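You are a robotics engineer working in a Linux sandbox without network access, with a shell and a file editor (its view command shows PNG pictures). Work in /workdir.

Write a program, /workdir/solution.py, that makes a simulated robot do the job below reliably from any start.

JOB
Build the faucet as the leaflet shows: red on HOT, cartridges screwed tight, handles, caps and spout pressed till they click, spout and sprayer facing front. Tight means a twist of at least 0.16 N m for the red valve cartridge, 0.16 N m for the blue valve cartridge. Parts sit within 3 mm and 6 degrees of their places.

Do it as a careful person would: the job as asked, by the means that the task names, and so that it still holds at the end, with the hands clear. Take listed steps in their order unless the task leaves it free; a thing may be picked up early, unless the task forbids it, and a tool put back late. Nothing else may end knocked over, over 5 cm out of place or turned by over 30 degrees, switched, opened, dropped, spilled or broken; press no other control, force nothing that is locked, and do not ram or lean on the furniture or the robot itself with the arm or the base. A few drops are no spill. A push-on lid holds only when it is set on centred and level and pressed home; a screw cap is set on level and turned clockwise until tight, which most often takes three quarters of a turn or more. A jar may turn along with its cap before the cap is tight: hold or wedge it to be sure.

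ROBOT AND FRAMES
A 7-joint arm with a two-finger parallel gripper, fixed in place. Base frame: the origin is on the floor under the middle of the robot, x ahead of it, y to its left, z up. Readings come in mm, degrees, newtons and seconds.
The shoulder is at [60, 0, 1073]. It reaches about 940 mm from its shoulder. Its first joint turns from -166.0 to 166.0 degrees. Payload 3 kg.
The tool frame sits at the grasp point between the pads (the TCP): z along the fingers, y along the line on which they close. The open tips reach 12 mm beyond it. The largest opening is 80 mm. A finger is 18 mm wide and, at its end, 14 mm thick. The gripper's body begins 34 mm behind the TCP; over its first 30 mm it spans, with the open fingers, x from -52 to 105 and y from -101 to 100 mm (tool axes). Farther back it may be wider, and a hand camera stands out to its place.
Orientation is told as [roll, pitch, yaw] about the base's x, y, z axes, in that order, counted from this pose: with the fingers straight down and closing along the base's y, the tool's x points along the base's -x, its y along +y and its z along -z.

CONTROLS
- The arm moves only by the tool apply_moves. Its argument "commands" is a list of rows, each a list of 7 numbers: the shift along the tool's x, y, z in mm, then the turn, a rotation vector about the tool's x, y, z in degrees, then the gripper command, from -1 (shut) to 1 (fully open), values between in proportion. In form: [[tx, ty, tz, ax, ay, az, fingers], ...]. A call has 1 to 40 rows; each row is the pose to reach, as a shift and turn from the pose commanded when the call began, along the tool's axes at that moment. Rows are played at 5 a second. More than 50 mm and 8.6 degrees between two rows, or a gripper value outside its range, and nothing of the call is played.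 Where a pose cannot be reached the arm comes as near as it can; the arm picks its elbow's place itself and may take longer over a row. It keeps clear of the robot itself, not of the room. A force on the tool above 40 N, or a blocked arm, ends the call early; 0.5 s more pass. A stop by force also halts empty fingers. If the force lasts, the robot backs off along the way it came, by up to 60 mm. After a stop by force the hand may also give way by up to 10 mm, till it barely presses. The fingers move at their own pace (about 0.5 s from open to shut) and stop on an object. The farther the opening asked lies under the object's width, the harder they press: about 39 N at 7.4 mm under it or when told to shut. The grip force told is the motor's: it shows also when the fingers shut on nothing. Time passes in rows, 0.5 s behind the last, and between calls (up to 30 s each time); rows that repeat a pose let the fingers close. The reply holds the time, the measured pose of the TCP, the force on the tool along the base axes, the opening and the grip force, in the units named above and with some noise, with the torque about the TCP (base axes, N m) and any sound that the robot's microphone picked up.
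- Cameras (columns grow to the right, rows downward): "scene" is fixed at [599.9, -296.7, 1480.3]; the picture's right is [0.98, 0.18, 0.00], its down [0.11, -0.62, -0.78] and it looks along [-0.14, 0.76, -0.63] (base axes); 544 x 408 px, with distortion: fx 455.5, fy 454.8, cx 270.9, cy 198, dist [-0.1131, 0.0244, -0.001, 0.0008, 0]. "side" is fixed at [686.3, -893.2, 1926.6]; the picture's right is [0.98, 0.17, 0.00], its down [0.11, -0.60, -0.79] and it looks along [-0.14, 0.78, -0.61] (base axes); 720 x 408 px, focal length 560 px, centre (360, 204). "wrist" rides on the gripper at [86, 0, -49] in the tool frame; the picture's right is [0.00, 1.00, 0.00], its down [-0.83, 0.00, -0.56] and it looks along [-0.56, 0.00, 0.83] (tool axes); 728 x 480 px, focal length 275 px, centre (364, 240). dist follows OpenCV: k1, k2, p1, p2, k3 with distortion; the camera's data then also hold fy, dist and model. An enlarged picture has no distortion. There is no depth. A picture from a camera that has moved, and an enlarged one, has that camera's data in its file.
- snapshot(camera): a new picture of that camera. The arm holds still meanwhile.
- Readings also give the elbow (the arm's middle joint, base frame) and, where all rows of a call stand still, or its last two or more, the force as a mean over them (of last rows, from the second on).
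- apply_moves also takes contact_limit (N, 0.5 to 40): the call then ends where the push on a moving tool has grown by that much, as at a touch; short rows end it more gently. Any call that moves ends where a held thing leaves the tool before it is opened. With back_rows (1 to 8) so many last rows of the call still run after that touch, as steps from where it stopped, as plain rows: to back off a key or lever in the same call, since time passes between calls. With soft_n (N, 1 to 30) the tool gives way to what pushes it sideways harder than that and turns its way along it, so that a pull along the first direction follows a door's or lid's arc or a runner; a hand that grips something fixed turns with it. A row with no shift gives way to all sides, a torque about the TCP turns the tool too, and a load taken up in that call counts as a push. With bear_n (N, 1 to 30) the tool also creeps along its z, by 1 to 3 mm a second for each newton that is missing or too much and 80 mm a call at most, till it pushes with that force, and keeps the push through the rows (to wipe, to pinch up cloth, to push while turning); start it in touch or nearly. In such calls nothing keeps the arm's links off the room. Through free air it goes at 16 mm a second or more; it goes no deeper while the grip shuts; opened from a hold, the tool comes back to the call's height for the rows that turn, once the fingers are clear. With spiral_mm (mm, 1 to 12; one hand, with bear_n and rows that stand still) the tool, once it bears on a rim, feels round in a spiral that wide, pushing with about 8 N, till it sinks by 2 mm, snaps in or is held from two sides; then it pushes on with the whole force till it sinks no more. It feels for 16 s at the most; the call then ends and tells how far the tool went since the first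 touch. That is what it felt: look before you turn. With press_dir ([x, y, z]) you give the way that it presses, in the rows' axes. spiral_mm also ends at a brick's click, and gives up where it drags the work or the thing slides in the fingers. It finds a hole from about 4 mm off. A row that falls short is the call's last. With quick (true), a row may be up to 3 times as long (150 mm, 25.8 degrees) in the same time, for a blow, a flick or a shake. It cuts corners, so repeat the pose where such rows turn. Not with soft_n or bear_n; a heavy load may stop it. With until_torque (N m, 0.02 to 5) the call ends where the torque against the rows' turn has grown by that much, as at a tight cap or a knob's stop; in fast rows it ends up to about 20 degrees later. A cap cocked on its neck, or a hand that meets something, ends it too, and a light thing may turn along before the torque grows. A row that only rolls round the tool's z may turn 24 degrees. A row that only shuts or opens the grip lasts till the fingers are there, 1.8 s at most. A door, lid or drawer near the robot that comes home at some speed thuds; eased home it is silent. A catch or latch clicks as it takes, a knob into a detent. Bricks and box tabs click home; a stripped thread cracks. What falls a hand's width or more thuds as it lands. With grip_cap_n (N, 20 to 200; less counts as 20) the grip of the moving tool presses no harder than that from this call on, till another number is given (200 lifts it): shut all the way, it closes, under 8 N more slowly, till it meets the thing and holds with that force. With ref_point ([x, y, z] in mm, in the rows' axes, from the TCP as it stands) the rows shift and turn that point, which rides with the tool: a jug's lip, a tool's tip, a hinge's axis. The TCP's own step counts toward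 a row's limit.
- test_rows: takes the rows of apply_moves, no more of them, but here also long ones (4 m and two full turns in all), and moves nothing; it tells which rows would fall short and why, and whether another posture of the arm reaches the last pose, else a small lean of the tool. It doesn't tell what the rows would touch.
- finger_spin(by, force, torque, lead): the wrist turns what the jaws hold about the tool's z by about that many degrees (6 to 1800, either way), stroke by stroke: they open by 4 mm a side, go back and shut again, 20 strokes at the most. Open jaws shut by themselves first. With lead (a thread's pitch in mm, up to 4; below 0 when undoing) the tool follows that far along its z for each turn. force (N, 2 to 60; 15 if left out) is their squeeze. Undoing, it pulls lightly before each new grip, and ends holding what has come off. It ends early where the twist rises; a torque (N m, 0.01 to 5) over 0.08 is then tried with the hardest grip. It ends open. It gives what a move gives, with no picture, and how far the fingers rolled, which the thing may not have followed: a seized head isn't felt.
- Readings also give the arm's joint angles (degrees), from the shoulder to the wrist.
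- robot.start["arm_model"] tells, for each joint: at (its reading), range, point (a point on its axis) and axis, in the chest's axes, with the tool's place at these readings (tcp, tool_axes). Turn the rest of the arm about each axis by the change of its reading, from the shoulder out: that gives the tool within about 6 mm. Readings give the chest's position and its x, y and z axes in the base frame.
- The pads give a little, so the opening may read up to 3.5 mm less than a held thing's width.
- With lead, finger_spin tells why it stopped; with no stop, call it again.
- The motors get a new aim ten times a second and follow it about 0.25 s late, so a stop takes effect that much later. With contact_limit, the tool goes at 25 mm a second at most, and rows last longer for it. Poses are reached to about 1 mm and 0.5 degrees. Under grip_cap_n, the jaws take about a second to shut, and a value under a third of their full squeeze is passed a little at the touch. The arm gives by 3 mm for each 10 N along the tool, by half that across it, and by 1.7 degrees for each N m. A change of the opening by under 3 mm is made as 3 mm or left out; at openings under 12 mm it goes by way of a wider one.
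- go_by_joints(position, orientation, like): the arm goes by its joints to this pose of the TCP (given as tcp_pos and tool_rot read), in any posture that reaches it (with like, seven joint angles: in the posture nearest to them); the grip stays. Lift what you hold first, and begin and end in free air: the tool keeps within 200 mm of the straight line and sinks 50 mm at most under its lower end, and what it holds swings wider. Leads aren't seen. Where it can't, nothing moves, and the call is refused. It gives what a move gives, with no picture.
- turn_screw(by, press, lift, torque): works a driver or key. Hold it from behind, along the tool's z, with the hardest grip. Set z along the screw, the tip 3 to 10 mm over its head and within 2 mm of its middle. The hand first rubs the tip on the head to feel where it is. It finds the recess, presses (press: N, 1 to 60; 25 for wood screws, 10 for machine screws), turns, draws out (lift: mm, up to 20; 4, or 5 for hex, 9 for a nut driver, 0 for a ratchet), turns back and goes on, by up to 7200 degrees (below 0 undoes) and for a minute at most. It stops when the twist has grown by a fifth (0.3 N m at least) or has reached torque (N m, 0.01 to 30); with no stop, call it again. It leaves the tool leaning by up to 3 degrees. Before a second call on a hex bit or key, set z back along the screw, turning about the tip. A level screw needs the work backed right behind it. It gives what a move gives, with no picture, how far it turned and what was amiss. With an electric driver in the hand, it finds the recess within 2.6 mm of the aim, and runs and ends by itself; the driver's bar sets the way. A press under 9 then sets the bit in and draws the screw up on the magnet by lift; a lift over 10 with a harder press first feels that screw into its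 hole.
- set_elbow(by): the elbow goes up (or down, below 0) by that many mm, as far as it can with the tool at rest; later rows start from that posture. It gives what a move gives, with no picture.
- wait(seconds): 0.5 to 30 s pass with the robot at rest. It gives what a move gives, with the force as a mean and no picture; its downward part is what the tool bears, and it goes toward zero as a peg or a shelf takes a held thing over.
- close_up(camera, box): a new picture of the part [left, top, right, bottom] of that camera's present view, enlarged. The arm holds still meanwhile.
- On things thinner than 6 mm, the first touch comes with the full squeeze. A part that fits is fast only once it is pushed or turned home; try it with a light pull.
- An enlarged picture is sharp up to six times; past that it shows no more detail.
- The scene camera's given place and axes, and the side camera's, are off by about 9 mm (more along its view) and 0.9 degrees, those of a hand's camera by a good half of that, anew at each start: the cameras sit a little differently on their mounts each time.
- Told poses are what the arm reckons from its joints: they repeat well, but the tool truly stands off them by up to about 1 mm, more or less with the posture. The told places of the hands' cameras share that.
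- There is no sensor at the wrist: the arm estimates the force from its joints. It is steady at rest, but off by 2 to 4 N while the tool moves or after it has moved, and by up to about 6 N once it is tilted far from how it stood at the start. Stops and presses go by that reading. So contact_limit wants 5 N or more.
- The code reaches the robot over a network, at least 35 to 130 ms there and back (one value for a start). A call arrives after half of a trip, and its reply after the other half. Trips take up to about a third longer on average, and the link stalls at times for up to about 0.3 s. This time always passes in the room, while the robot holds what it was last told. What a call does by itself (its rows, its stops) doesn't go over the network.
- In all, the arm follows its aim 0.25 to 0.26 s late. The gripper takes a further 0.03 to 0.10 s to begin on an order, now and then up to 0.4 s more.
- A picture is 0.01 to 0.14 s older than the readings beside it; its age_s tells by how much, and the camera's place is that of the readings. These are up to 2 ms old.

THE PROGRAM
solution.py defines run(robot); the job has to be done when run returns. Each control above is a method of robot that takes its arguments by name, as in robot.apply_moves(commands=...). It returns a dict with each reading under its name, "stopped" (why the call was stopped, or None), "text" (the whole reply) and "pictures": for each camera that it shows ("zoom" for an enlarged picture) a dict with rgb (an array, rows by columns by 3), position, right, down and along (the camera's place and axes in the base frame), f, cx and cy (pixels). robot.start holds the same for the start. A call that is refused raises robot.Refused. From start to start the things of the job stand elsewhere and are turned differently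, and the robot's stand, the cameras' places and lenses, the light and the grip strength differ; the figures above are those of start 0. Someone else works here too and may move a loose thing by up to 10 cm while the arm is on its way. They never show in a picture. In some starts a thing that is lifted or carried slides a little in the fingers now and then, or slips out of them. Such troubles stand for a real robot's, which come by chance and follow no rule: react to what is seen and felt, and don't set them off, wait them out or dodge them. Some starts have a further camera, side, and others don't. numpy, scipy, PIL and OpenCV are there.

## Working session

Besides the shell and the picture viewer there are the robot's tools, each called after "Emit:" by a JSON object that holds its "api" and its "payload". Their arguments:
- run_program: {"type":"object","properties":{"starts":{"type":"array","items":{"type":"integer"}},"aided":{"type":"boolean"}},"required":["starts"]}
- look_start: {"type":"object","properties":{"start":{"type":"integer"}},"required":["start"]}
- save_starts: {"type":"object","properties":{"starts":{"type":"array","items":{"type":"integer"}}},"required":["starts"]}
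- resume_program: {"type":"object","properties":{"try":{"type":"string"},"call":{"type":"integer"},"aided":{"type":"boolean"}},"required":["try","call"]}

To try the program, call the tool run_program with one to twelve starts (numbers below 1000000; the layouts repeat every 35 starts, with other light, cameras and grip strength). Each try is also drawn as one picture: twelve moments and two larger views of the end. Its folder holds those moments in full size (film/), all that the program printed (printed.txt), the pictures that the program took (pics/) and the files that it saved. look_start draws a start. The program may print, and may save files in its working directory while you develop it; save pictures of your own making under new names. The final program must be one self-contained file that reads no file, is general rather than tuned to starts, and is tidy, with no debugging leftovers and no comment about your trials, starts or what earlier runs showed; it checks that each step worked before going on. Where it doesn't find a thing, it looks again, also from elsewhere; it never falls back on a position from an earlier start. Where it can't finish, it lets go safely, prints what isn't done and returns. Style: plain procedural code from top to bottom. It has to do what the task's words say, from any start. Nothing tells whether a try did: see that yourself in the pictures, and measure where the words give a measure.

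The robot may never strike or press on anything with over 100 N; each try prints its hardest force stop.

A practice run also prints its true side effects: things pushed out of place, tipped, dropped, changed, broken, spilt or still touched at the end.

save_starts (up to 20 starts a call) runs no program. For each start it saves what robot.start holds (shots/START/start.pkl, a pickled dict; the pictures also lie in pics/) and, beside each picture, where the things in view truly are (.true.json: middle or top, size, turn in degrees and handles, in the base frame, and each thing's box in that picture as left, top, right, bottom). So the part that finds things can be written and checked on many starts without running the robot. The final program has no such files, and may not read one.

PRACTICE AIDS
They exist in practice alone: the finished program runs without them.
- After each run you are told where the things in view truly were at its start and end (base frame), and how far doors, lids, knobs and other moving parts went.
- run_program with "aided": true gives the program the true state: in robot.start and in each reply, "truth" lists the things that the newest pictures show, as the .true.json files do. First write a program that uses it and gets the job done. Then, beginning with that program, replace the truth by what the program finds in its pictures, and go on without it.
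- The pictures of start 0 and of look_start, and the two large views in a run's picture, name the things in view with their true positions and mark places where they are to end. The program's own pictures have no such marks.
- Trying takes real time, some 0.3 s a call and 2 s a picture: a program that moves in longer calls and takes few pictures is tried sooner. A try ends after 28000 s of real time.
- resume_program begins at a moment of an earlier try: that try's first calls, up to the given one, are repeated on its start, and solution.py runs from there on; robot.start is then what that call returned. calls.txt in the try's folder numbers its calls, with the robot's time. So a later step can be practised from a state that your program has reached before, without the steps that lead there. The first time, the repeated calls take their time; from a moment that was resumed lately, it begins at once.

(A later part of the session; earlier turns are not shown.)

```bash
cd /workdir && cat src/e_look.py
```

```text
# ---------------------------------------------------------------- looking

def look(job, point=None, size=0, name='wrist'):
    """A view of a camera without the hand, enlarged to a ball round a point if one is given."""
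    lens = job['lenses'][name]
    if point is None:
        picture = job['robot'].snapshot(camera=name)['pictures'][name]
    else:
        place, rot = chain(job['tool'] if name == 'wrist' else (np.zeros(3), np.eye(3)), lens['pose'])
        pixel, depth = project(dict(lens, place=place, axes=rot.T), point)
        half = np.clip(size * lens['f'] / depth * lens['frame'] / lens['frame'][1], lens['frame'] / 12, lens['frame'] / 2)
        pixel = np.clip(pixel, half, lens['frame'] - half)
        box = np.round(np.r_[pixel - half, pixel + half]).astype(int).tolist()
        picture = job['robot'].close_up(camera=name, box=box)['pictures']['zoom']
    balls = hand_balls(job['reading']['grip_width']) + [0, 0, 0, 2]
    fingers, palm = balls[:-len(PALM)], balls[-len(PALM):]
    groups = [fingers[(fingers[:, 1] * side > 0) & (abs(fingers[:, 2] - z) < 16)] for side in (1, -1) for z in (0, -25)]
    groups += [palm[palm[:, 2] > -100], palm[palm[:, 2] < -100]] if name != 'wrist' else []
    groups = [np.c_[point_of(job['tool'], group[:, :3]), group[:, 3]] for group in groups]
    return screened(dict(make_view(picture, lens['mount']), tool=job['tool']), groups)


def viewpoints(job, point, size, but=()):
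    """Two tool poses from which the hand camera sees a ball round a point from different sides."""
    eye, axes = job['lenses']['wrist']['pose']
    poses, costs = [], []
    for yaw in range(-90, 181, 30):
        for tilt in (0, -15):
            for distance in np.array([125, 180, 250, 330]) + 1.2 * size:
                for off in (0, 18):
                    rot = pointing(bearing_of(point) + yaw, tilt)
                    poses.append((point - rot @ (eye + distance * turn([0, off, 0]) @ axes[:, 2]), rot))
                    costs.append(0.12 * distance + 0.03 * abs(yaw) + 0.2 * off)
    blocks = obstacles(job, but)
    costs = costs + 2 * strain_of(poses, load_balls(job) + [0, 0, 0, 12], obstacles(job))
    rays = np.array([point_of(pose, eye) for pose in poses]) - point
    if but:
        sight = point + rays[:, None] * np.linspace(0.2, 1, 16)[:, None]
        costs += np.maximum(25 - gaps(sight, blocks[2:]).min(1), 0)
    first = costs.argmin()
    second = (costs + np.maximum(50 - np.array([angle_between(ray, rays[first]) for ray in rays]), 0)).argmin()
    if not np.isfinite(costs[first]):
        raise Trouble('there is no place to look from')
    return [poses[first], poses[second]]


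def look_round(job, point, size, but=()):
    views = []
    for pose in viewpoints(job, point, size, but):
        travel(job, pose)
        views.append(look(job, point, size + 22))
    return views


def scan(job, stations):
    """Whole views from stations (bearing, radius, height, tilt), raised where something is in the way."""
    views = []
    for bearing, radius, height, tilt in stations:
        poses = [(at_bearing(bearing, radius - lift / 3, height + lift), pointing(bearing, tilt)) for lift in (0, 50, 100, 170)]
        free = np.isfinite(strain_of(poses, load_balls(job) + [0, 0, 0, 20], obstacles(job)))
        if free.any():
            travel(job, poses[free.argmax()])
            views.append(behind(look(job), [in_hand(job)] if job['held'] else []))
    return views


def in_hand(job):
    return dict(job['held'], pose=chain(job['tool'], job['held']['pose']))


def calibrate(job, body):
    """Fits the hand camera's mount, and the body with it, to close views from several sides; None if they disagree."""
    post = point_of(body, (POST, 0, 45))
    views = []
    for yaw, tilt, height in ((-90, 0, 150), (-30, -25, 140), (0, 20, 230), (40, -20, 200), (90, 15, 140)):
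        radius = min(radius_of(post) - 20, 700 - 3 * max(tilt, 0))
        rot = pointing(bearing_of(post) + yaw, tilt)
        high, low = ((at_bearing(bearing_of(post), radius, body[0][2] + z), rot) for z in (290, height))
        for pose in (shifted(job['tool'], (high[0][2] - job['tool'][0][2]) * UP), high, low):
            travel(job, pose)
        views.append(look(job, post, 120))
    go(job, high, 32)
    pose, score = fit(BODY, body, views, (8, 8, 8, 0, 0, 2), (12, 10, 8, 5, 3, 2, 1.2, 1), mount_slack=(6, 6, 6, 0.6, 0.6, 0.6))
    log('calibrate', pose[0].round(1), round(score, 2), views[0]['mount'].round(2))  # dev
    return pose if score > 0.35 else None


def first_look(job):
    """Finds the body and the board on the table that the scene camera looks at, and calibrates the hand camera."""
    place, rot = job['lenses']['scene']['pose']
    bearing = bearing_of(place + rot[:, 2] * (750 - place[2]) / rot[2, 2])
    set_fingers(job, 80)
    go(job, shifted(job['tool'], max(1110 - job['tool'][0][2], 0) * UP), 32)
    for offset, radius in ((0, 390), (12, 480), (-45, 420), (45, 420)):
        job['lenses']['wrist']['mount'][:] = 0
        frame = at_bearing(bearing + offset, 620, 750), yawed(bearing + offset - 90)
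        views = scan(job, [(bearing + offset + side, radius, 1110, -5) for side in (-30, -5, 20)])
        body = find_body(views, frame, BODY)
        body = body and calibrate(job, body)
        if body:
            views += scan(job, far_stations(body))
            # The brass parts look alike from both ends; the holder and the dots tell which way round the body is.
            job['body'] = max((body, chain(body, (np.array([2. * POST, 0, 0]), yawed(180)))),
                              key=lambda pose: fit(BODY, pose, views, (0,) * 6, (3,))[1])
            job['board'] = find_board(views, job['body'])
            return views
    raise Trouble('the faucet body is not to be seen')


def far_stations(body):
    return [(bearing_of(body[0]) + side, min(radius_of(body[0]), 680) - 30, 1060, 0) for side in (20, 0, -20)]


def list_parts(job, views):
    """Replaces the list of loose things by what the views show."""
    wanted = [kind for kind, _ in STEPS[len(job['built']):]]
    if job['held']:
        del wanted[[kind is job['held']['kind'] for kind in wanted].index(True)]
    levels = (-3,) if job['surveys'] == 0 else (-12, 0, 22, 36)
    job['things'] = find_parts(views, job['board'], wanted, body_blocks(assembly(job), job['body']), levels)
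    job['surveys'] += 1
    log_things(job)  # dev


def survey(job):
    """Looks over the whole board again, each time from somewhat different places."""
    bearing = bearing_of(job['board'][0]) + (0, 9, -9)[job['surveys'] % 3]
    stations = [(bearing + side, (390, 450, 420)[job['surveys'] % 3], 1090, 0) for side in (-32, 0, 32)]
    if not job['held']:
        set_fingers(job, 80)
    views = scan(job, stations + far_stations(job['body']))
    body, score = fit(assembly(job), job['body'], views, (1, 1, 0, 0, 0, 0.3), (4, 3))
    if score < 0.35 or max(apart(body, job['body'])) > 2:
        body = find_body(views, job['board'], assembly(job))
        if body is None:
            raise Trouble('the faucet body is not to be seen')
        job['body'] = np.r_[body[0][:2], job['body'][0][2]], body[1]
        list_parts(job, views)
        measure_body(job)
    else:
        list_parts(job, views)


def firm_shape(job):
    """The assembly with edges only on the parts that have no play."""
    return BODY + [piece for kind, x in job['built']
                   for piece in moved(plain(kind['shape']) if kind['joint'] == 'loose' else kind['shape'], [x, 0, kind['home']])]


def measure_body(job):
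    """Corrects the body's pose from close views of both its ends."""
    views = [view for x in (HOT, COLD) for view in look_round(job, point_of(job['body'], (x, 0, 60)), 70)]
    views = [behind(view, [dict(job['held'], pose=chain(view['tool'], job['held']['pose']))]) for view in views] if job['held'] else views
    job['body'], score = fit(firm_shape(job), job['body'], views, (5, 5, 0, 0, 0, 2), (6, 4, 3, 2, 1.2))
    log('measure_body', job['body'][0].round(1), round(score, 2))  # dev


def unhidden(job, view, thing):
    depth = project(view, middle_of(thing))[1]
    return behind(view, [other for other in job['things'] if other is not thing
                         and project(view, point_of(other['pose'], other['kind']['skin']))[1].mean() < depth])


def fit_loose(thing, views, guesses):
    """Sets a thing's pose to the best fit from the guesses and gives its score."""
    kind, best = thing['kind'], (thing['pose'], 0)
    for guess in guesses:
        if best[1] < 0.75:
            best = max(best, refit(kind, guess, views, (9, 6, 4, 2.5, 1.5)), key=lambda found: found[1])
    pose, score = best
    if kind['round']:
        middle, axis = point_of(pose, kind['middle']), pose[1][:, 2]
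        if angle_between(axis, UP) < 12:
            flat = fit(kind['shape'], (middle - kind['middle'], np.eye(3)), views, (3, 3, 3, 0, 0, 0), (3, 2, 1.5))
            pose, score = flat if flat[1] > score - 0.06 else best
        # With one of its cross axes level, a round part offers grasps whose fingers are level too.
        axis = pose[1][:, 2]
        level = unit(np.cross(UP, axis if abs(axis[2]) < 0.999 else pose[0] - SHOULDER))
        level = unit(level - axis * (level @ axis))
        pose = pose[0], np.array([np.cross(level, axis), level, axis]).T
    thing['pose'] = pose
    return score


def inspect(job, thing):
    """Corrects a loose thing's pose from two close views, and tells whether it is there."""
    kind, middle = thing['kind'], middle_of(thing)
    set_fingers(job, 80)
    thing['views'] = [unhidden(job, view, thing) for view in look_round(job, middle, kind['size'], [thing])]
    rots = [rot for way in (True, False) for rot, _ in stances_of(kind, way)] if kind['round'] else []
    rots += [yawed(yaw) @ turn([0, 28, 0]) for yaw in range(0, 360, 90)] if kind['round'] else []
    score = fit_loose(thing, thing['views'], [thing['pose']] + [(middle - rot @ kind['middle'], rot) for rot in rots])
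    log_fit(job, 'inspect', thing, thing['views'], score)  # dev
    return score > 0.36


def confirm(job, thing):
    """Checks in a new view that the thing is still where it was seen."""
    kind = thing['kind']
    view = unhidden(job, look(job, middle_of(thing), kind['size'] + 15), thing)
    pose, score = fit(kind['shape'], thing['pose'], [view], (1.5, 1.5, 0.5, 1, 1, 1), (4, 2.5, 1.5), kind['middle'])
    log_fit(job, 'confirm', dict(thing, pose=pose), [view], score)  # dev
    if score < 0.25 or np.linalg.norm(point_of(pose, kind['middle']) - middle_of(thing)) > 3.5:
        raise Trouble(f"the {kind['name']} is no longer where it was seen")


def measure_hold(job, views):
    """Corrects the pose of the held part in the hand; it may have slid or swung between the pads."""
    held, tool = job['held'], job['tool']
    kind = held['kind']
    slack = (2, 0.3, 2, 0.7, 3, 0.7) if kind['round'] else (2, 0.4, 2, 2, 3, 1.5)
    slips = [(0, 0, 0)] + [(x, z, tilt) for x, z in ((0, 0), (0, 7), (6, 0), (-6, 0)) for tilt in (0, 10, -10, 25, -25, 45, -45)]
    best = held['pose'], 0
    for x, z, tilt in slips:
        if best[1] < 0.85 * held['score']:
            guess = chain(tool, chain((np.array([x, 0, z]), turn([0, tilt if kind['round'] else tilt / 2, 0])), held['pose']))
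            pose, score = fit(kind['shape'], guess, views, slack, (6, 4, 2.5, 1.5, 1, 0.8), inverse(held['pose'])[0], tool[1])
            score -= 0.05 * any((x, z, tilt))
            best = max(best, (chain(inverse(tool), pose), score), key=lambda found: found[1])
    log('   hold moved', np.round(apart(best[0], held['pose']), 1))  # dev
    if best[1] > 0.2:
        held.update(pose=best[0], score=min(best[1], 0.7))
    log_fit(job, 'hold', in_hand(job), views, best[1])  # dev


def measure_site(job, view, x):
    """Corrects the body's position from a close view of one of its places, and tells whether it shows there."""
    shape = [piece for piece in firm_shape(job) if piece['at'][0] == x]
    pose, score = fit(shape, job['body'], [view], (1.5, 1.5, 0, 0, 0, 0), (4, 2.5, 1.5, 1, 0.8))
    log('   site moved', (pose[0] - job['body'][0]).round(2), round(score, 2))  # dev
    log_view('site', shape, pose, [view])  # dev
    there = score > 0.25 and apart(pose, job['body'])[0] < 4
    job['body'] = pose if there else job['body']
    return there


def scene_view(job, point):
    """An enlarged view of the scene camera, aligned on the body; None where the body doesn't show well."""
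    view = look(job, point, 170, 'scene')
    score = fit(firm_shape(job), job['body'], [behind(view, [in_hand(job)])], (0,) * 6, (4, 3, 2, 1.5),
                mount_slack=(2, 2, 2, 0.1, 0.1, 0.1))[1]
    log('   scene', round(score, 2))  # dev
    return view if score > 0.35 else None


def seated(job, thing, x, height):
    """Whether a close view shows the part upright at its place on the body, at a height and facing front."""
    kind = thing['kind']
    home = chain(job['body'], (np.array([x, 0, height]), np.eye(3)))
    shape = kind['shape'] + moved(plain([piece for piece in assembly(job) if piece['at'][0] == x]), [-x, 0, -height])
    views = [look(job, point_of(home, kind['middle']), kind['size'] + 15)]
    for wide in (False, True):
        views += look_round(job, point_of(home, kind['middle']), kind['size']) if wide else []
        pose, score = fit(shape, home, views, (0.7, 0.7, 3, 1, 1, 3), (5, 3, 2, 1.2))
        off, rot = chain(inverse(home), pose)
        log_fit(job, 'seated', dict(thing, pose=pose), views, score, off.round(1), turn_of(rot).round(1))  # dev
        tilt = angle_between(rot[:, 2], UP) if kind['round'] else apart(pose, home)[1]
        if score > 0.3 and np.hypot(*off[:2]) < 2.8 and abs(off[2]) < 1.8 and tilt < 5:
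            return True
    return False
```

```bash
cd /workdir && cat src/f_job.py src/z_dev.py
```

```text
# ---------------------------------------------------------------- handling parts

def locate(job, kind, x):
    """The loose part of a kind that is nearest to its place, freshly seen."""
    for tries in range(4):
        if tries:
            survey(job)
        things = [thing for thing in job['things'] if thing['kind'] is kind]
        thing = min(things, key=lambda each: np.linalg.norm(each['pose'][0] - point_of(job['body'], (x, 0, 0))), default=None)
        if thing and inspect(job, thing):
            foot = point_of(inverse(job['body']), thing['pose'][0])
            thing['on_body'] = np.hypot(foot[0] - x, foot[1]) < 8 and thing['pose'][1][2, 2] > 0.9
            thing['rise'] = max(kind['hover'] - foot[2], 12) if thing['on_body'] else 50
            if not kind['round'] and thing['pose'][1][2, 2] > 0.98 and abs(foot[2]) < 5:
                job['stands'][kind['name']] = point_of(thing['pose'], kind['stand'] / 2 * UP) - kind['stand'] / 2 * UP
            return thing
    raise Trouble(f"the {kind['name']} is not to be seen")


def spare_sites(job, kind, x, blocks):
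    """Where a part can be left to be taken anew."""
    if kind['round']:
        return board_sites(kind, job['board'], blocks)
    sites = [home_site(kind, job['body'], x, yaw) for yaw in range(30, 360, 30)]
    return sites + (stand_sites(kind, job['stands'][kind['name']], job['board']) if kind['name'] in job['stands'] else [])


def plan_step(job, thing, x, whim, but=()):
    """How to take a part to its place: at once, or else by way of a site where it is taken anew."""
    blocks = obstacles(job, [thing, *but])
    home = home_site(thing['kind'], job['body'], x)
    plan = plan_move(thing, [home], blocks, whim)
    if plan['cost'] > 100 + whim:
        plan = min(plan, plan_move(thing, spare_sites(job, thing['kind'], x, blocks), blocks, whim, home), key=lambda each: each['cost'])
    return plan


def take(job, thing, grasp):
    """Grips a thing and lifts it. Gives False, with the hand free again, if it sits fast on the body."""
    kind = thing['kind']
    goal = chain(thing['pose'], grasp)
    set_fingers(job, kind['width'] + 2 * GAP)
    travel(job, backed(goal, APPROACH))
    confirm(job, thing)
    settle(job, backed(goal, 30))
    go(job, goal, 4, contact_limit=9)
    settle(job, goal)
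    confirm(job, thing)
    set_fingers(job, 0)
    if not -5 < job['reading']['grip_width'] - kind['width'] < 4:
        raise Trouble(f"the fingers did not close on the {kind['name']}")
    place, rot = chain(inverse(job['tool']), thing['pose'])
    if kind['round']:
        level = swing(rot[:, 2], rot[:, 2] * [1, 0, 1])
        place, rot = level @ place * [1, 0, 1], level @ rot
    job['things'] = [other for other in job['things'] if other is not thing]
    job['held'] = dict(kind=kind, pose=(place, rot), score=0.6)
    if thing['on_body'] and play(job, line(job['tool'], shifted(job['tool'], 6 * UP), 0.6), contact_limit=9):
        release(job)
        return False
    go(job, shifted(goal, thing['rise'] * UP), 8)
    measure_hold(job, [look(job, middle_of(in_hand(job)), kind['size'] + 8)])
    return True


def release(job):
    """Opens the fingers and draws them off the part."""
    thing = dict(in_hand(job), rise=50)
    job['held'] = None
    job['things'].append(thing)
    set_fingers(job, thing['kind']['width'] + 2 * GAP)
    go(job, backed(job['tool'], APPROACH), 10)


def placing(job, site, spins):
    """The best tool pose that has the held part at a site, with its cost; a round part may be spun about its axis."""
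    kind, (place, rot) = job['held']['kind'], site['pose']
    rots = [rot]
    if kind['round']:
        now = in_hand(job)['pose'][1]
        rots = [turn(spin * rot[:, 2]) @ swing(now[:, 2], rot[:, 2]) @ now for spin in spins]
    poses = [chain((place, each), inverse(job['held']['pose'])) for each in rots]
    costs = stop_costs(kind, np.array([pose[0] for pose in poses]), np.array([pose[1] for pose in poses]), site['hover'], obstacles(job))
    return poses[costs.argmin()], costs.min()


def bring(job, site):
    """Carries the held part over a site."""
    goal, cost = placing(job, site, range(0, 360, 5))
    log('   placing cost', round(cost), 'lean', round(angle_between(goal[1][:, 2], -UP)))  # dev
    if not np.isfinite(cost):
        raise Trouble(f"the {job['held']['kind']['name']} can't be put down as it is held")
    travel(job, shifted(goal, site['hover'] * UP))


def aim(job, site):
    """Lines the held part up over its site by sight, and gives the tool pose at which it has slid down."""
    kind, x = job['held']['kind'], site['x']
    on_body = chain(inverse(job['body']), site['pose'])
    for _ in range(5):
        foot = in_hand(job)['pose'][0]
        span = np.array([middle_of(in_hand(job)), foot - 20 * UP])
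        views = [look(job, span.mean(0), max(kind['size'] + 8, 42))]
        if x is not None and not measure_site(job, behind(views[0], [in_hand(job)]), x) and not body_stays(job):
            go(job, shifted(job['tool'], 30 * UP))
            survey(job)
            site['pose'] = chain(job['body'], on_body)
            bring(job, site)
            continue
        if x is not None:
            site['pose'] = chain(job['body'], on_body)
        if kind is SPOUT and x is not None:
            views += [view for view in [scene_view(job, foot)] if view]
        measure_hold(job, views)
        goal, cost = placing(job, site, [0])
        hover = shifted(goal, site['hover'] * UP)
        distance, angle = apart(hover, job['tool'])
        log('   aim', round(distance, 1), round(angle, 1), round(cost) if np.isfinite(cost) else cost)  # dev
        if angle > 6 or not np.isfinite(cost):
            bring(job, site)
        elif distance > 4:
            go(job, hover, 8)
        else:
            return goal
    raise Trouble(f"the {kind['name']} could not be lined up")


def body_stays(job):
    """Whether a whole view shows the body where it is thought to be."""
    pose, score = fit(assembly(job), job['body'], [behind(look(job), [in_hand(job)])], (1, 1, 0, 0, 0, 0.3), (4, 3, 2))
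    log('   body stays', round(score, 2), np.round(apart(pose, job['body']), 1))  # dev
    return score > 0.3 and max(apart(pose, job['body'])) < 2


def lower(job, goal, site, feel):
    """Lets the held part down till it touches, feeling for the fit if told to, and tells whether it slid to its rest."""
    def height():
        return job['tool'][0][2] - goal[0][2]

    def sink():
        heights = [height()]
        while heights[-1] > -4:
            heights.append(heights[-1] - (1 if heights[-1] < 3 or heights[-1] > site['entry'] - 3 else 2.5))
        play(job, [(np.r_[job['tool'][0][:2], goal[0][2] + each], goal[1]) for each in heights[1:]], contact_limit=6)
        log('   sunk to', round(height(), 1), 'of', round(site['entry'], 1))  # dev

    settle(job, shifted(goal, (site['entry'] + 3) * UP))
    sink()
    if feel and height() > max(site['entry'] - 3, 2.5):
        bear(job, 6, 3, spiral_mm=2 + feel)
        sink()
    if 2 < height() < site['entry'] - 3:
        bear(job, 9, 12, soft_n=4)
        log('   borne to', round(height(), 1))  # dev
    return height() < 2.5


def put(job, site):
    """Sets the held part at a site, presses it till it clicks where it has to, and lets go. Tells whether it clicked."""
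    kind = job['held']['kind']
    bring(job, site)
    for tries in range(5):
        goal = aim(job, site)
        job['snaps'] = 0
        if lower(job, goal, site, tries):
            for force in (16, 24, 30, 30) if site['final'] and kind['joint'] == 'click' else ():
                if not job['snaps']:
                    bear(job, force, 10)
            release(job)
            return job['snaps'] > 0
        go(job, shifted(job['tool'], (goal[0][2] + site['hover'] - job['tool'][0][2]) * UP), 6)
    raise Trouble(f"the {kind['name']} would not go down")


def screw(job, kind, x):
    """Turns a cartridge that stands in its seat till it is tight."""
    place = point_of(job['body'], kind['middle'] + [x, 0, kind['rest'] + 3])
    goal = place, pointing(bearing_of(place))
    set_fingers(job, kind['width'] + 2 * GAP)
    travel(job, backed(goal, APPROACH))
    settle(job, backed(goal, 30))
    go(job, goal, 4, contact_limit=9)
    settle(job, goal)
    tight = 0
    for _ in range(6):
        if tight < 2:
            tight = tight + 1 if 'torque asked' in str(call(job, 'finger_spin', by=1200, force=15, torque=0.25, lead=2)) else 0
    job['opening'] = job['reading']['grip_width']
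    go(job, backed(job['tool'], APPROACH), 10)
    return tight == 2


def make_room(job, thing, x, cost):
    """Where a tall part is in the way of the hand, parks it on the body, moves the thing and stands it back."""
    for tall, place in STEPS:
        blocker = next((other for other in job['things'] if other['kind'] is tall and other is not thing), None)
        if blocker and not tall['round'] and plan_step(job, thing, x, 0, [blocker])['cost'] < min(cost - 60, 300):
            blocker = locate(job, tall, place)
            sites = [home_site(tall, job['body'], place, yaw) for yaw in range(30, 360, 30)]
            for site in sites:
                blocks = obstacles(job, [thing, blocker]) + blocks_of(tall['shape'], site['pose'])
                site['cost'] = grasp_costs(thing['kind'], thing['pose'], thing['rise'], blocks).min()
            carry(job, blocker, plan_move(blocker, sites, obstacles(job, [blocker]), 0))
            thing = locate(job, thing['kind'], x)
            blocks = obstacles(job, [thing])
            carry(job, thing, plan_move(thing, board_sites(thing['kind'], job['board'], blocks), blocks, 0))
            return True
    return False


def clear_body(job, kind):
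    """Stands a tall part that is parked on the body back in its stand, unless its turn has come."""
    for tall, place in STEPS:
        parked = [thing for thing in job['things'] if thing['kind'] is tall and tall is not kind and tall['name'] in job['stands']
                  and np.linalg.norm((thing['pose'][0] - point_of(job['body'], (place, 0, 0)))[:2]) < 10]
        if parked:
            thing = locate(job, tall, place)
            sites = stand_sites(tall, job['stands'][tall['name']], job['board'])
            carry(job, thing, plan_move(thing, sites, obstacles(job, [thing]), 0, home_site(tall, job['body'], place)))


def carry(job, thing, plan):
    """Carries out a plan, and tells whether the part then sits fast."""
    if not np.isfinite(plan['cost']):
        raise Trouble(f"the hand has no way to move the {thing['kind']['name']}")
    log_plan(thing, plan)  # dev
    return put(job, plan['site']) if take(job, thing, plan['grasp']) else True


def set_aside(job):
    """Puts the held part down where it does no harm."""
    kind = job['held']['kind']
    go(job, shifted(job['tool'], 25 * UP), 8)
    sites = spare_sites(job, kind, next(x for each, x in STEPS if each is kind), obstacles(job))
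    put(job, min(sites, key=lambda site: site['cost'] + placing(job, site, range(0, 360, 15))[1]))


def recover(job):
    """After trouble: frees the hand and draws it back."""
    if job['held']:
        set_aside(job)
    else:
        set_fingers(job, max(job['opening'], min(job['reading']['grip_width'] + 2 * GAP, 80)))
        go(job, backed(job['tool'], 40), 10)


def build(job, kind, x):
    """Does one step of the leaflet and checks it."""
    why, failures = None, 0
    for _ in range(12):
        try:
            if why:
                recover(job)
                why = None
            clear_body(job, kind)
            thing = locate(job, kind, x)
            plan = plan_step(job, thing, x, 10 * failures)
            if plan['cost'] > 150 and kind['round'] and make_room(job, thing, x, plan['cost']):
                continue
            fast = carry(job, thing, plan)
            if not plan['site']['final']:
                continue
            if kind['joint'] == 'thread':
                fast = (fast or seated(job, thing, x, kind['rest'])) and screw(job, kind, x)
            if (fast or kind['joint'] == 'loose') and seated(job, thing, x, kind['home']):
                job['things'].pop()
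                job['built'].append((kind, x))
                return
            raise Trouble(f"the {kind['name']} is not home")
        except Trouble as trouble:
            log('TROUBLE', trouble)  # dev
            why, failures = trouble, failures + 1
    raise why or Trouble(f"the {kind['name']} did not get to its place")


# ---------------------------------------------------------------- the job

def new_job(robot):
    job = dict(robot=robot, held=None, body=None, board=None, things=[], built=[], stands={}, lenses={}, snaps=0, surveys=0,
               opening=min(robot.start['grip_width'], 80))
    note(job, robot.start)
    for name in ('wrist', 'scene'):
        view = make_view(robot.start['pictures'][name], np.zeros(6))
        pose = view['place'], view['axes'].T
        job['lenses'][name] = dict(pose=chain(inverse(job['tool']), pose) if name == 'wrist' else pose, f=view['f'],
                                   middle=view['middle'], mount=view['mount'], frame=np.array(view['clear'].shape[::-1]))
    return job


def align_scene_camera(job):
    view = look(job, point_of(job['body'], (0, 0, 45)), 170, 'scene')
    lens = job['lenses']['scene']
    fits = []
    for shift in [(x, y) for x in (0, -24, 24) for y in (0, -24, 24)]:
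        lens['mount'][:] = *shift, 0, 0, 0, 0
        score = fit(BODY, job['body'], [view], (0,) * 6, (18, 14, 10, 6, 4, 2), mount_slack=(8, 8, 12, 0.9, 0.9, 0.9))[1]
        fits.append((score, lens['mount'].tolist()))
    lens['mount'][:] = max(fits)[1]
    log('scene', round(max(fits)[0], 2), lens['mount'].round(1))  # dev


def let_go(job):
    """Ends with nothing in the hand and the hand clear of the kit."""
    try:
        if job['held']:
            set_aside(job)
    except Trouble:
        if job['held']:
            play(job, line(job['tool'], shifted(job['tool'], -300 * UP), 4), contact_limit=7)
            release(job)
    set_fingers(job, max(job['opening'], 40))
    bearing = bearing_of(job['tool'][0])
    travel(job, (at_bearing(bearing, 420, 1120), pointing(bearing)))


def run(robot):
    job = new_job(robot)
    try:
        list_parts(job, first_look(job))
        align_scene_camera(job)
        for kind, x in STEPS:
            log('=====', kind['name'], x, job['reading']['clock'])  # dev
            build(job, kind, x)
    except (Trouble, robot.Refused) as why:
        print(f'Stopped: {why}. Not done:', ', '.join(kind['name'] for kind, _ in STEPS[len(job['built']):]))
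    try:
        let_go(job)
    except (Trouble, robot.Refused) as why:
        print(f'The hand could not be drawn clear: {why}.')
import time as _time, pickle as _pickle, traceback as _tb
_LOG = open('log.txt', 'w'); _N = [0]; _T0 = _time.process_time()
def log(*a):
    print(*a, file=_LOG); _LOG.flush()
def log_call(job, control, arguments):
    r = job['reading']
    ex = [l for l in r['text'].split('\n') if l.split(':')[0] not in ('clock','tcp_pos','tool_rot','contact_force','torque','grip_width','finger_force','elbow','chest position','chest axes','joint angles','mean force',"joints allow a turn about the tool's z of", 'stopped')]
    m = postures(job['tool'][0][None], job['tool'][1][None])
    log('      .', control[:5], len(arguments.get('commands', [])), {k: v for k, v in arguments.items() if k not in ('commands', 'press_dir')} or '', 't', r['clock'], r['tcp_pos'], 'F', r['contact_force'], 'w', r['grip_width'],
        'j', np.round(r['joint angles'][4:]).astype(int), np.round([m[2][0], m[3][0], m[4][0]]).astype(int), r['stopped'] or '', ex or '')
def log_view(tag, shape, pose, views):
    ims = []
    for v in views:
        im = np.clip(v['rgb'] * 1.15, 0, 255).astype(np.uint8); im[v['clear'] == 0] //= np.array([1, 2, 1], np.uint8)
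        pts, px, nr, mm, t = outline(shape, pose, v)
        if len(pts) >= 8:
            sh, tr = find_edges(v, px, nr, t, 1.5 / np.median(mm)); ok = (abs(sh * mm) < np.hypot(.5, .6 * mm)) & (tr > .5)
            for u, g in zip(px, ok): cv2.circle(im, tuple(np.round((u - .5) * 8).astype(int)), 16, (0, 255, 0) if g else (255, 0, 255), -1, cv2.LINE_AA, 3)
        ims.append(cv2.resize(im, (486, 320), interpolation=cv2.INTER_AREA))
    _N[0] += 1; name = 'v%03d_%s.jpg' % (_N[0], tag)
    cv2.imwrite(name, np.hstack(ims)[..., ::-1]); return name
def log_fit(job, tag, thing, views, score, *more):
    name = log_view(tag, thing['kind']['shape'], thing['pose'], views)
    log('  ', name, thing['kind']['name'], 'score %.2f' % score, 'foot', thing['pose'][0].round(1), 'tilt %.1f' % angle_between(thing['pose'][1][:, 2], UP), *more)
def log_things(job):
    log('body', job['body'][0].round(1), turn_of(job['body'][1]).round(1), 'board', job['board'][0].round(), turn_of(job['board'][1]).round(1))
    for t in job['things']: log('  thing', t['kind']['name'], middle_of(t).round(), 'tilt %.0f' % angle_between(t['pose'][1][:, 2], UP), '%.2f' % t['score'])
def log_plan(thing, plan):
    g, site = plan['grasp'], plan['site']
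    log('   PLAN', thing['kind']['name'], 'cost %.0f' % plan['cost'], 'grip', g[0].round(1), 'lean %.0f' % angle_between((thing['pose'][1] @ g[1])[:, 2], -UP), 'final' if site['final'] else 'stage %s %s' % (site['pose'][0].round(), turn_of(site['pose'][1]).round()))
_run = run
def run(robot):
    try:
        _run(robot)
    except Exception:
        log(_tb.format_exc()); raise
    log('END cpu', round(_time.process_time() - _T0))
```

```bash
cd /workdir && cat src/c_plan.py src/d_move.py
```

```text
# ---------------------------------------------------------------- room and reach

SHOULDER = np.array([60., 0., 1073.])
TOOL_DOWN = np.diag([-1., 1., -1.])
GAP = 8
APPROACH = 45

# The kit board's stands: x, y, radius, height.
STANDS = [(-240, 80, 13, 14), (240, 80, 13, 14), (-350, 120, 20, 34), (340, 100, 15, 20)]

# Balls (x, y, z, radius) round the palm, the camera and the wrist, in the tool's frame.
PALM = np.array([(x, y, -34, 4) for x in (-21, 0, 21) for y in np.linspace(-100, 100, 11)]
                + [(0, y, -72, 36) for y in np.linspace(-72, 72, 5)] + [(-36, y, -60, 23) for y in (-25, 0, 25)]
                + [(92, 0, -63, 23), (70, 0, -78, 19), (45, 0, -88, 19)] + [(0, 0, z, 51) for z in (-135, -170, -210, -250)])

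# Balls (back from the wrist, to its right, radius) round the forearm.
FOREARM = np.array([(0, 0, 58), (0, 80, 58), (70, 85, 46), (135, 65, 49), (200, 20, 62), (270, 0, 62)])


def bearing_of(point):
    return np.degrees(np.arctan2(point[1], point[0] - SHOULDER[0]))


def radius_of(point):
    return np.hypot(point[0] - SHOULDER[0], point[1])


def at_bearing(bearing, radius, height):
    return SHOULDER * [1, 1, 0] + yawed(bearing) @ [radius, 0, height]


def pointing(yaw, tilt=0):
    """The fingers down with the camera looking towards yaw; a tilt below 0 lifts its view."""
    return yawed(yaw) @ TOOL_DOWN @ turn([0, tilt, 0])


def backed(pose, by):
    return shifted(pose, -by * pose[1][:, 2])


def hand_balls(opening):
    finger = [(x, y, z, 0) for x in (-9, 9) for y, z in ((0, 12), (14, 12), (0, 0), (14, 0), (0, -15), (18, -15), (26, -26))]
    finger = np.array(finger + [(0, 7, z, 7) for z in (5, -6, -17)]) + [0, opening / 2, 0, 0]
    return np.vstack([finger, finger * [1, -1, 1, 1], PALM])


def block(pose, middle, half, radius=0):
    """An obstacle: a box whose upright edges are grown by a radius, so also a cylinder."""
    return np.r_[point_of(pose, middle), pose[1].ravel(), half, radius]


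def blocks_of(shape, pose):
    blocks = []
    for piece in shape:
        for bottom, top, radius in piece['drums']:
            blocks.append(block(chain(pose, (piece['at'], piece['axes'].T)), (0, 0, (top + bottom) / 2),
                                (0, 0, (top - bottom) / 2), radius))
    return blocks


def body_blocks(shape, body):
    return [block(body, (0, 0, 11.2), (175, 55, 11.2)), block(body, (POST, 0, 29), (100, 0, 7.3), 31)] + blocks_of(shape, body)


def board_blocks(board):
    """The board with its stands, the table under it, the leaflet that leans behind it and the wall on its left."""
    leaflet = chain(board, (np.array([0, 192, -12]), turn([-25, 0, 0])))
    return ([block(board, (0, 0, -6), (420, 165, 6)), block(board, (0, 150, -62), (900, 370, 50)),
             block(leaflet, (15, 20, 150), (435, 20, 150)), block(board, (-650, 0, 300), (100, 900, 600))]
            + [block(board, (x, y, height / 2), (0, 0, height / 2), radius) for x, y, radius, height in STANDS])


def gaps(points, blocks):
    """How far each point is from the nearest block, below 0 inside one; exact up to 60 mm."""
    flat, nearest = points.reshape(-1, 3), np.full(points.size // 3, 125.)
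    for each in blocks:
        near = np.flatnonzero(((flat - each[:3]) ** 2).sum(1) < (np.linalg.norm(each[12:15]) + each[15] + 125) ** 2)
        x, y, z = (abs((flat[near] - each[:3]) @ each[3:12].reshape(3, 3)) - each[12:15]).T
        side = np.hypot(np.maximum(x, 0), np.maximum(y, 0)) + np.minimum(np.maximum(x, y), 0) - each[15]
        gap = np.hypot(np.maximum(side, 0), np.maximum(z, 0)) + np.minimum(np.maximum(side, z), 0)
        nearest[near] = np.minimum(nearest[near], gap)
    return nearest.reshape(points.shape[:-1])


def postures(places, rots):
    """How the arm stands at tool poses: points on its forearm, its stretch, and its last three joints' angles."""
    along = rots[:, :, 2]
    flange = places - 207 * along
    forearm = unit(flange - SHOULDER) - 0.6 * UP
    for _ in range(3):
        out = unit(forearm - along * (forearm * along).sum(1, keepdims=True))
        wrist = flange - 88 * out
        span = np.linalg.norm(wrist - SHOULDER, axis=1, keepdims=True)
        ahead = unit(wrist - SHOULDER)
        above = unit(UP - ahead * ahead[:, 2:])
        bend = np.arccos(np.clip((392.8 ** 2 + span ** 2 - 326.6 ** 2) / (2 * 392.8 * span), -1, 1))
        forearm = ahead * np.cos(bend + 0.211) - above * np.sin(bend + 0.211)
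    upward = ahead * np.sin(bend + 0.211) + above * np.cos(bend + 0.211)
    links = wrist[:, None] - FOREARM[:, :1] * forearm[:, None] + FOREARM[:, 1:2] * np.cross(along, out)[:, None]
    twist = np.degrees(np.arctan2((along * np.cross(ahead, above)).sum(1), -(along * upward).sum(1)))
    pitch = np.degrees(np.arccos(np.clip((along * forearm).sum(1), -1, 1)))
    roll = np.degrees(np.arctan2((out * rots[:, :, 1]).sum(1), -(out * rots[:, :, 0]).sum(1)))
    return links, span[:, 0], twist, pitch, (roll + 225) % 360 - 225


def strain(places, rots, balls, blocks):
    """How awkward each tool pose is for the arm and the room round it; infinite where it can't be taken."""
    links, span, twist, pitch, roll = postures(places, rots)
    cost = np.maximum(span - 690, 0) * 0.6 + np.maximum(25 - pitch, 0) + np.maximum(abs(roll + 45) - 135, 0) * 0.4
    able = (span < 714) & (span > 240) & (abs(twist) < 115) & (pitch > 10) & (pitch < 150) & (abs(roll + 45) < 156)
    cost[~able] = np.inf
    points = places[able, None] + balls[:, :3] @ rots[able].transpose(0, 2, 1)
    room = np.c_[gaps(points, blocks) - balls[:, 3], gaps(links[able], blocks) - FOREARM[:, 2]]
    tight = np.maximum(1 - room / (14 + np.r_[balls[:, 3], FOREARM[:, 2]] ** 0.5 * 4), 0) ** 2
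    cost[able] += np.where(room.min(1, initial=99) < 1.5, np.inf, 2 * tight.sum(1) + 20 * tight.max(1, initial=0))
    return cost


def strain_of(poses, balls, blocks):
    return strain(np.array([pose[0] for pose in poses]), np.array([pose[1] for pose in poses]), balls, blocks)


# ---------------------------------------------------------------- choosing grasps

def round_grasps(kind):
    rows = []
    for lean in np.arange(-180, 180, 7.5):
        across = abs(np.sin(np.radians(lean)))
        for back in (0.5, 3, 5.5, 8, 10.5):
            if back * across < 6.5:
                rots = [pointing(spin, lean) for spin in range(0, 360, 15)]
                rows.append(([backed((kind['middle'], rot), back) for rot in rots], abs(back - 3) * (1.5 + 2 * across)))
    return rows


def spout_grasps():
    spots = [(arc_point(angle), turn([angle, 0, 0]), abs(angle - 60) * 0.15) for angle in np.arange(7.5, 175, 15)]
    spots += [(np.array([0, 0, height]), np.eye(3), 15) for height in (100, 130)]
    return [([backed((place, tube @ pointing(spin, lean)), 1)], cost + abs(abs(lean) - 90) * 0.1 + abs(spin % 180 - 90) * 0.3)
            for place, tube, cost in spots for spin in range(0, 360, 30)
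            for lean in np.r_[-142.5:-30:7.5, 37.5:150:7.5]]


def sprayer_grasps():
    rows = [([backed((95 * UP, pointing(spin, lean)), 3)], 0) for spin in (90, 270) for lean in range(-60, 61, 5)]
    return rows + [([backed((height * UP, pointing(spin, lean)), 1)], 10) for height in (55, 70)
                   for spin in range(0, 360, 15) for lean in np.r_[-75:-30:7.5, 37.5:80:7.5]]


def grasps_of(kind):
    """Tool poses in a part's frame, in rows that hold it alike, with a cost for each row."""
    if 'grasps' not in kind:
        rows = round_grasps(kind) if kind['round'] else spout_grasps() if kind is SPOUT else sprayer_grasps()
        places, rots = (np.array([[pose[i] for pose in row] for row, _ in rows]) for i in (0, 1))
        balls = hand_balls(kind['width'] + 2 * GAP)
        points = places[:, :1] + balls[:, :3] @ rots[:, 0].transpose(0, 2, 1)
        free = (gaps(points, blocks_of(kind['shape'], (np.zeros(3), np.eye(3)))) - balls[:, 3]).min(1) > 1.5
        kind['grasps'] = places[free], rots[free], np.array([cost for _, cost in rows])[free]
    return kind['grasps']


def stop_costs(kind, places, rots, rise, blocks):
    """The cost of tool poses at which a part is taken or left, with the ways back along the tool and up."""
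    lean = np.degrees(np.arccos(np.clip(-rots[:, 2, 2], -1, 1)))
    cost = np.where(lean < 78, 0.25 * lean + 0.004 * lean ** 2 + 0.02 * abs(postures(places, rots)[4]), np.inf)
    balls = hand_balls(kind['width'] + 2 * GAP)
    for back, up, weight in ((0, 0, 1), (APPROACH, 0, 0.3), (0, rise, 0.3), (APPROACH / 2, 0, 0.01), (0, rise / 2, 0.01)):
        left = np.isfinite(cost)
        cost[left] += weight * strain(places[left] - back * rots[left, :, 2] + up * UP, rots[left], balls, blocks)
    return cost


def grasp_costs(kind, pose, rise, blocks):
    places, rots, _ = grasps_of(kind)
    cost = stop_costs(kind, point_of(pose, places).reshape(-1, 3), (pose[1] @ rots).reshape(-1, 3, 3), rise, blocks)
    return cost.reshape(places.shape[:2])


def home_site(kind, body, x, yaw=0):
    """Where a part goes on the body: its pose once it has slid down, and the rises over that to meet and to aim."""
    return dict(pose=chain(body, (np.array([x, 0, kind['rest']]), yawed(yaw))), x=x, final=yaw == 0, cost=0,
                entry=kind['entry'] - kind['rest'], hover=kind['hover'] - kind['rest'])


def stand_sites(kind, foot, board):
    return [dict(pose=(foot, board[1] @ yawed(yaw)), x=None, final=False, cost=15, entry=kind['stand'], hover=kind['stand'] + 14)
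            for yaw in range(0, 360, 30)]


def board_sites(kind, board, blocks):
    """Free spots on the board where a round part may stand or lie."""
    spots = point_of(board, [(x, y, 0) for x in range(-360, 361, 20) for y in range(-120, 121, 20)])
    room = gaps(spots + 20 * UP, blocks[2:])
    merit = np.minimum(room, 80) - 0.1 * abs(np.array([radius_of(spot) for spot in spots]) - 560)
    stances = [(stance, 0) for stance in stances_of(kind, True)] + [(stance, 40) for stance in stances_of(kind, False)[:12:2]]
    sites = []
    for _ in range(3):
        spot = spots[merit.argmax()]
        if room[merit.argmax()] > 42:
            sites += [dict(pose=(spot + height * UP - rot @ kind['middle'] * [1, 1, 0], rot), x=None, final=False, cost=cost,
                           entry=0, hover=25) for (rot, height), cost in stances]
        merit[np.linalg.norm(spots - spot, axis=1) < 130] = -999
    return sites


def plan_move(thing, sites, blocks, whim, then=None):
    """The cheapest way to take a thing to one of the sites: its cost, the tool's pose in the part's frame and the site.

    whim is the size of random costs that make a second go differ from the first; then is a site to be reached later.
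    """
    kind = thing['kind']
    places, rots, own = grasps_of(kind)
    take = grasp_costs(kind, thing['pose'], thing['rise'], blocks) + own[:, None]
    take += whim * np.random.random(own.shape)[:, None] + whim * np.random.random(take.shape[1])
    later = grasp_costs(kind, then['pose'], then['hover'], blocks).min(1) + own if then else None
    best = dict(cost=np.inf)
    for site in sites if np.isfinite(take.min()) else []:
        leave = grasp_costs(kind, site['pose'], site['hover'], blocks).min(1)
        costs = take.min(1) + leave + site['cost'] + (min((leave + later).min(), 250) + 30 if then else 0)
        if costs.min() < best['cost']:
            grasp = costs.argmin(), take[costs.argmin()].argmin()
            best = dict(cost=costs.min(), grasp=(places[grasp], rots[grasp]), site=site)
    return best


# ---------------------------------------------------------------- choosing ways

def coordinates(pose, roll):
    """A tool pose as position, yaw and lean, with the yaw wound as the wrist's roll has it."""
    lean = swing(-UP, pose[1][:, 2])
    yaw = turn_of(lean.T @ pose[1] @ TOOL_DOWN)[2]
    near = bearing_of(pose[0]) - roll
    return np.r_[pose[0], (yaw - near + 180) % 360 - 180 + near, turn_of(lean)]


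def through(stations, step):
    """Tool poses along straight lines through stations, given as coordinates."""
    poses = []
    for a, b in zip(stations, stations[1:]):
        count = int(np.ceil(max(np.linalg.norm((b - a)[:3]) / step, (abs(b - a)[3] + np.linalg.norm((b - a)[4:])) / 7.5)))
        poses += [(q[:3], turn(q[4:]) @ pointing(q[3])) for q in np.linspace(a, b, count + 1)[1:]]
    return poses


def plan_route(start, roll, goal, balls, blocks):
    """Tool poses from start to goal that keep clear of the blocks, low and short where that can be."""
    ends = [coordinates(start, roll), coordinates(goal, postures(goal[0][None], goal[1][None])[4][0])]
    best = np.inf, None
    for rise, radius in sorted(((rise, radius) for rise in (0, 35, 80, 140, 210, 290) for radius in (990, 680, 540, 450)),
                               key=lambda way: way[0] + (990 - way[1]) / 5):
        detour = (rise + (990 - radius) / 5) * 0.05
        if detour < best[0]:
            height = max(start[0][2], goal[0][2]) + rise
            raised = [np.r_[q[:2], height, q[3:]] for q in ends]
            drawn = [np.r_[at_bearing(bearing_of(q), min(radius_of(q), radius), height), q[3:]] for q in ends]
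            for stations in ([raised[0], *drawn, raised[1]], drawn):
                poses = through([ends[0], *stations, ends[1]], 18) or [goal]
                cost = strain_of(poses[1:] + [goal], balls, blocks)
                best = min(best, (cost.max() + 0.1 * cost.sum() + detour, [ends[0], *stations, ends[1]]), key=lambda each: each[0])
    if best[1] is None:
        raise Trouble('there is no clear way for the hand')
    return through(best[1], 32)
# ---------------------------------------------------------------- moving the hand
# A job is a dict with the robot, its last readings and all that is known of the kit.

def note(job, reply):
    rot = Rotation.from_euler('xyz', reply['tool_rot'], degrees=True).as_matrix() @ TOOL_DOWN
    job.update(reading=reply, tool=(np.array(reply['tcp_pos'], float), rot))
    job['snaps'] += sum('snap' in line or 'click' in line for line in reply['text'].splitlines() if line.startswith('heard'))


def call(job, control, **arguments):
    """Runs a control and tells why it stopped early, if it did."""
    reply = getattr(job['robot'], control)(**arguments)
    note(job, reply)
    log_call(job, control, arguments)  # dev
    if job['held'] and reply['grip_width'] < job['held']['kind']['width'] / 3:
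        name, job['held'] = job['held']['kind']['name'], None
        raise Trouble(f'the {name} slipped out of the fingers')
    return reply['stopped']


def play(job, poses, **options):
    """Moves the tool through poses, one a row, and tells why it stopped early, if it did."""
    while poses:
        rows = []
        for pose in poses[:40]:
            shift, rot = chain(inverse(job['tool']), pose)
            if np.linalg.norm(turn_of(rot)) > 150:
                break
            rows.append([*shift, *turn_of(rot), job['opening'] / 40 - 1])
        stopped = call(job, 'apply_moves', commands=np.array(rows).tolist(), **options)
        if stopped or 'bear_n' in options:
            return stopped
        if 'out of reach' in job['reading']['text'] and max(apart(job['tool'], poses[len(rows) - 1])) > 3:
            raise Trouble('the arm fell short')
        poses = poses[len(rows):]
        poses = line(job['tool'], poses[0], 32) + poses[1:] if poses else []
    return None


def apart(a, b):
    """The distance and the angle between two poses."""
    return np.linalg.norm(a[0] - b[0]), np.linalg.norm(turn_of(a[1].T @ b[1]))


def line(start, goal, step):
    distance, angle = apart(start, goal)
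    shares = np.linspace(0, 1, 2 + int(max(distance / step, angle / 7.5)))[1:]
    return [(start[0] + share * (goal[0] - start[0]), start[1] @ turn(share * turn_of(start[1].T @ goal[1]))) for share in shares]


def follow(job, poses, **options):
    stopped = play(job, poses, **options)
    if stopped:
        raise Trouble(f'the hand was stopped: {stopped}')


def go(job, pose, step=15, **options):
    follow(job, line(job['tool'], pose, step), **options)


def settle(job, pose):
    """Goes to a near pose and takes out what is left of the error."""
    for _ in range(4):
        if max(apart(job['tool'], pose)) > 0.22:
            go(job, pose, 8)


def set_fingers(job, opening):
    if opening != job['opening']:
        job['opening'] = opening
        play(job, [job['tool']] * 2)


def bear(job, force, rows, **options):
    """Pushes straight down with a force for a while, then eases off."""
    play(job, [job['tool']] * rows, bear_n=force, press_dir=(-job['tool'][1][2]).tolist(), **options)
    pushed = job['tool']
    play(job, [shifted(pushed, 0.3 * (force - 3) * UP)] * 2)
    return pushed


def assembly(job):
    """The body's shape with all that is built on it."""
    return BODY + [piece for kind, x in job['built'] for piece in moved(kind['shape'], [x, 0, kind['home']])]


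def obstacles(job, but=()):
    """All known blocks; the first two are the board and the table."""
    blocks = board_blocks(job['board']) if job['board'] else []
    blocks += body_blocks(assembly(job), job['body']) if job['body'] else []
    return blocks + [each for thing in job['things'] if not any(thing is other for other in but)
                     for each in blocks_of(thing['kind']['shape'], thing['pose'])]


def load_balls(job):
    """Balls round the hand and what it holds, in the tool's frame."""
    if not job['held']:
        return hand_balls(job['opening'])
    points = point_of(job['held']['pose'], skin(job['held']['kind']['shape'], 3, 6, 25)[:, :3])
    return np.vstack([hand_balls(job['reading']['grip_width']), np.c_[points, np.full(len(points), 4)]])


def travel(job, goal):
    follow(job, plan_route(job['tool'], job['reading']['joint angles'][6], goal, load_balls(job), obstacles(job)))
```

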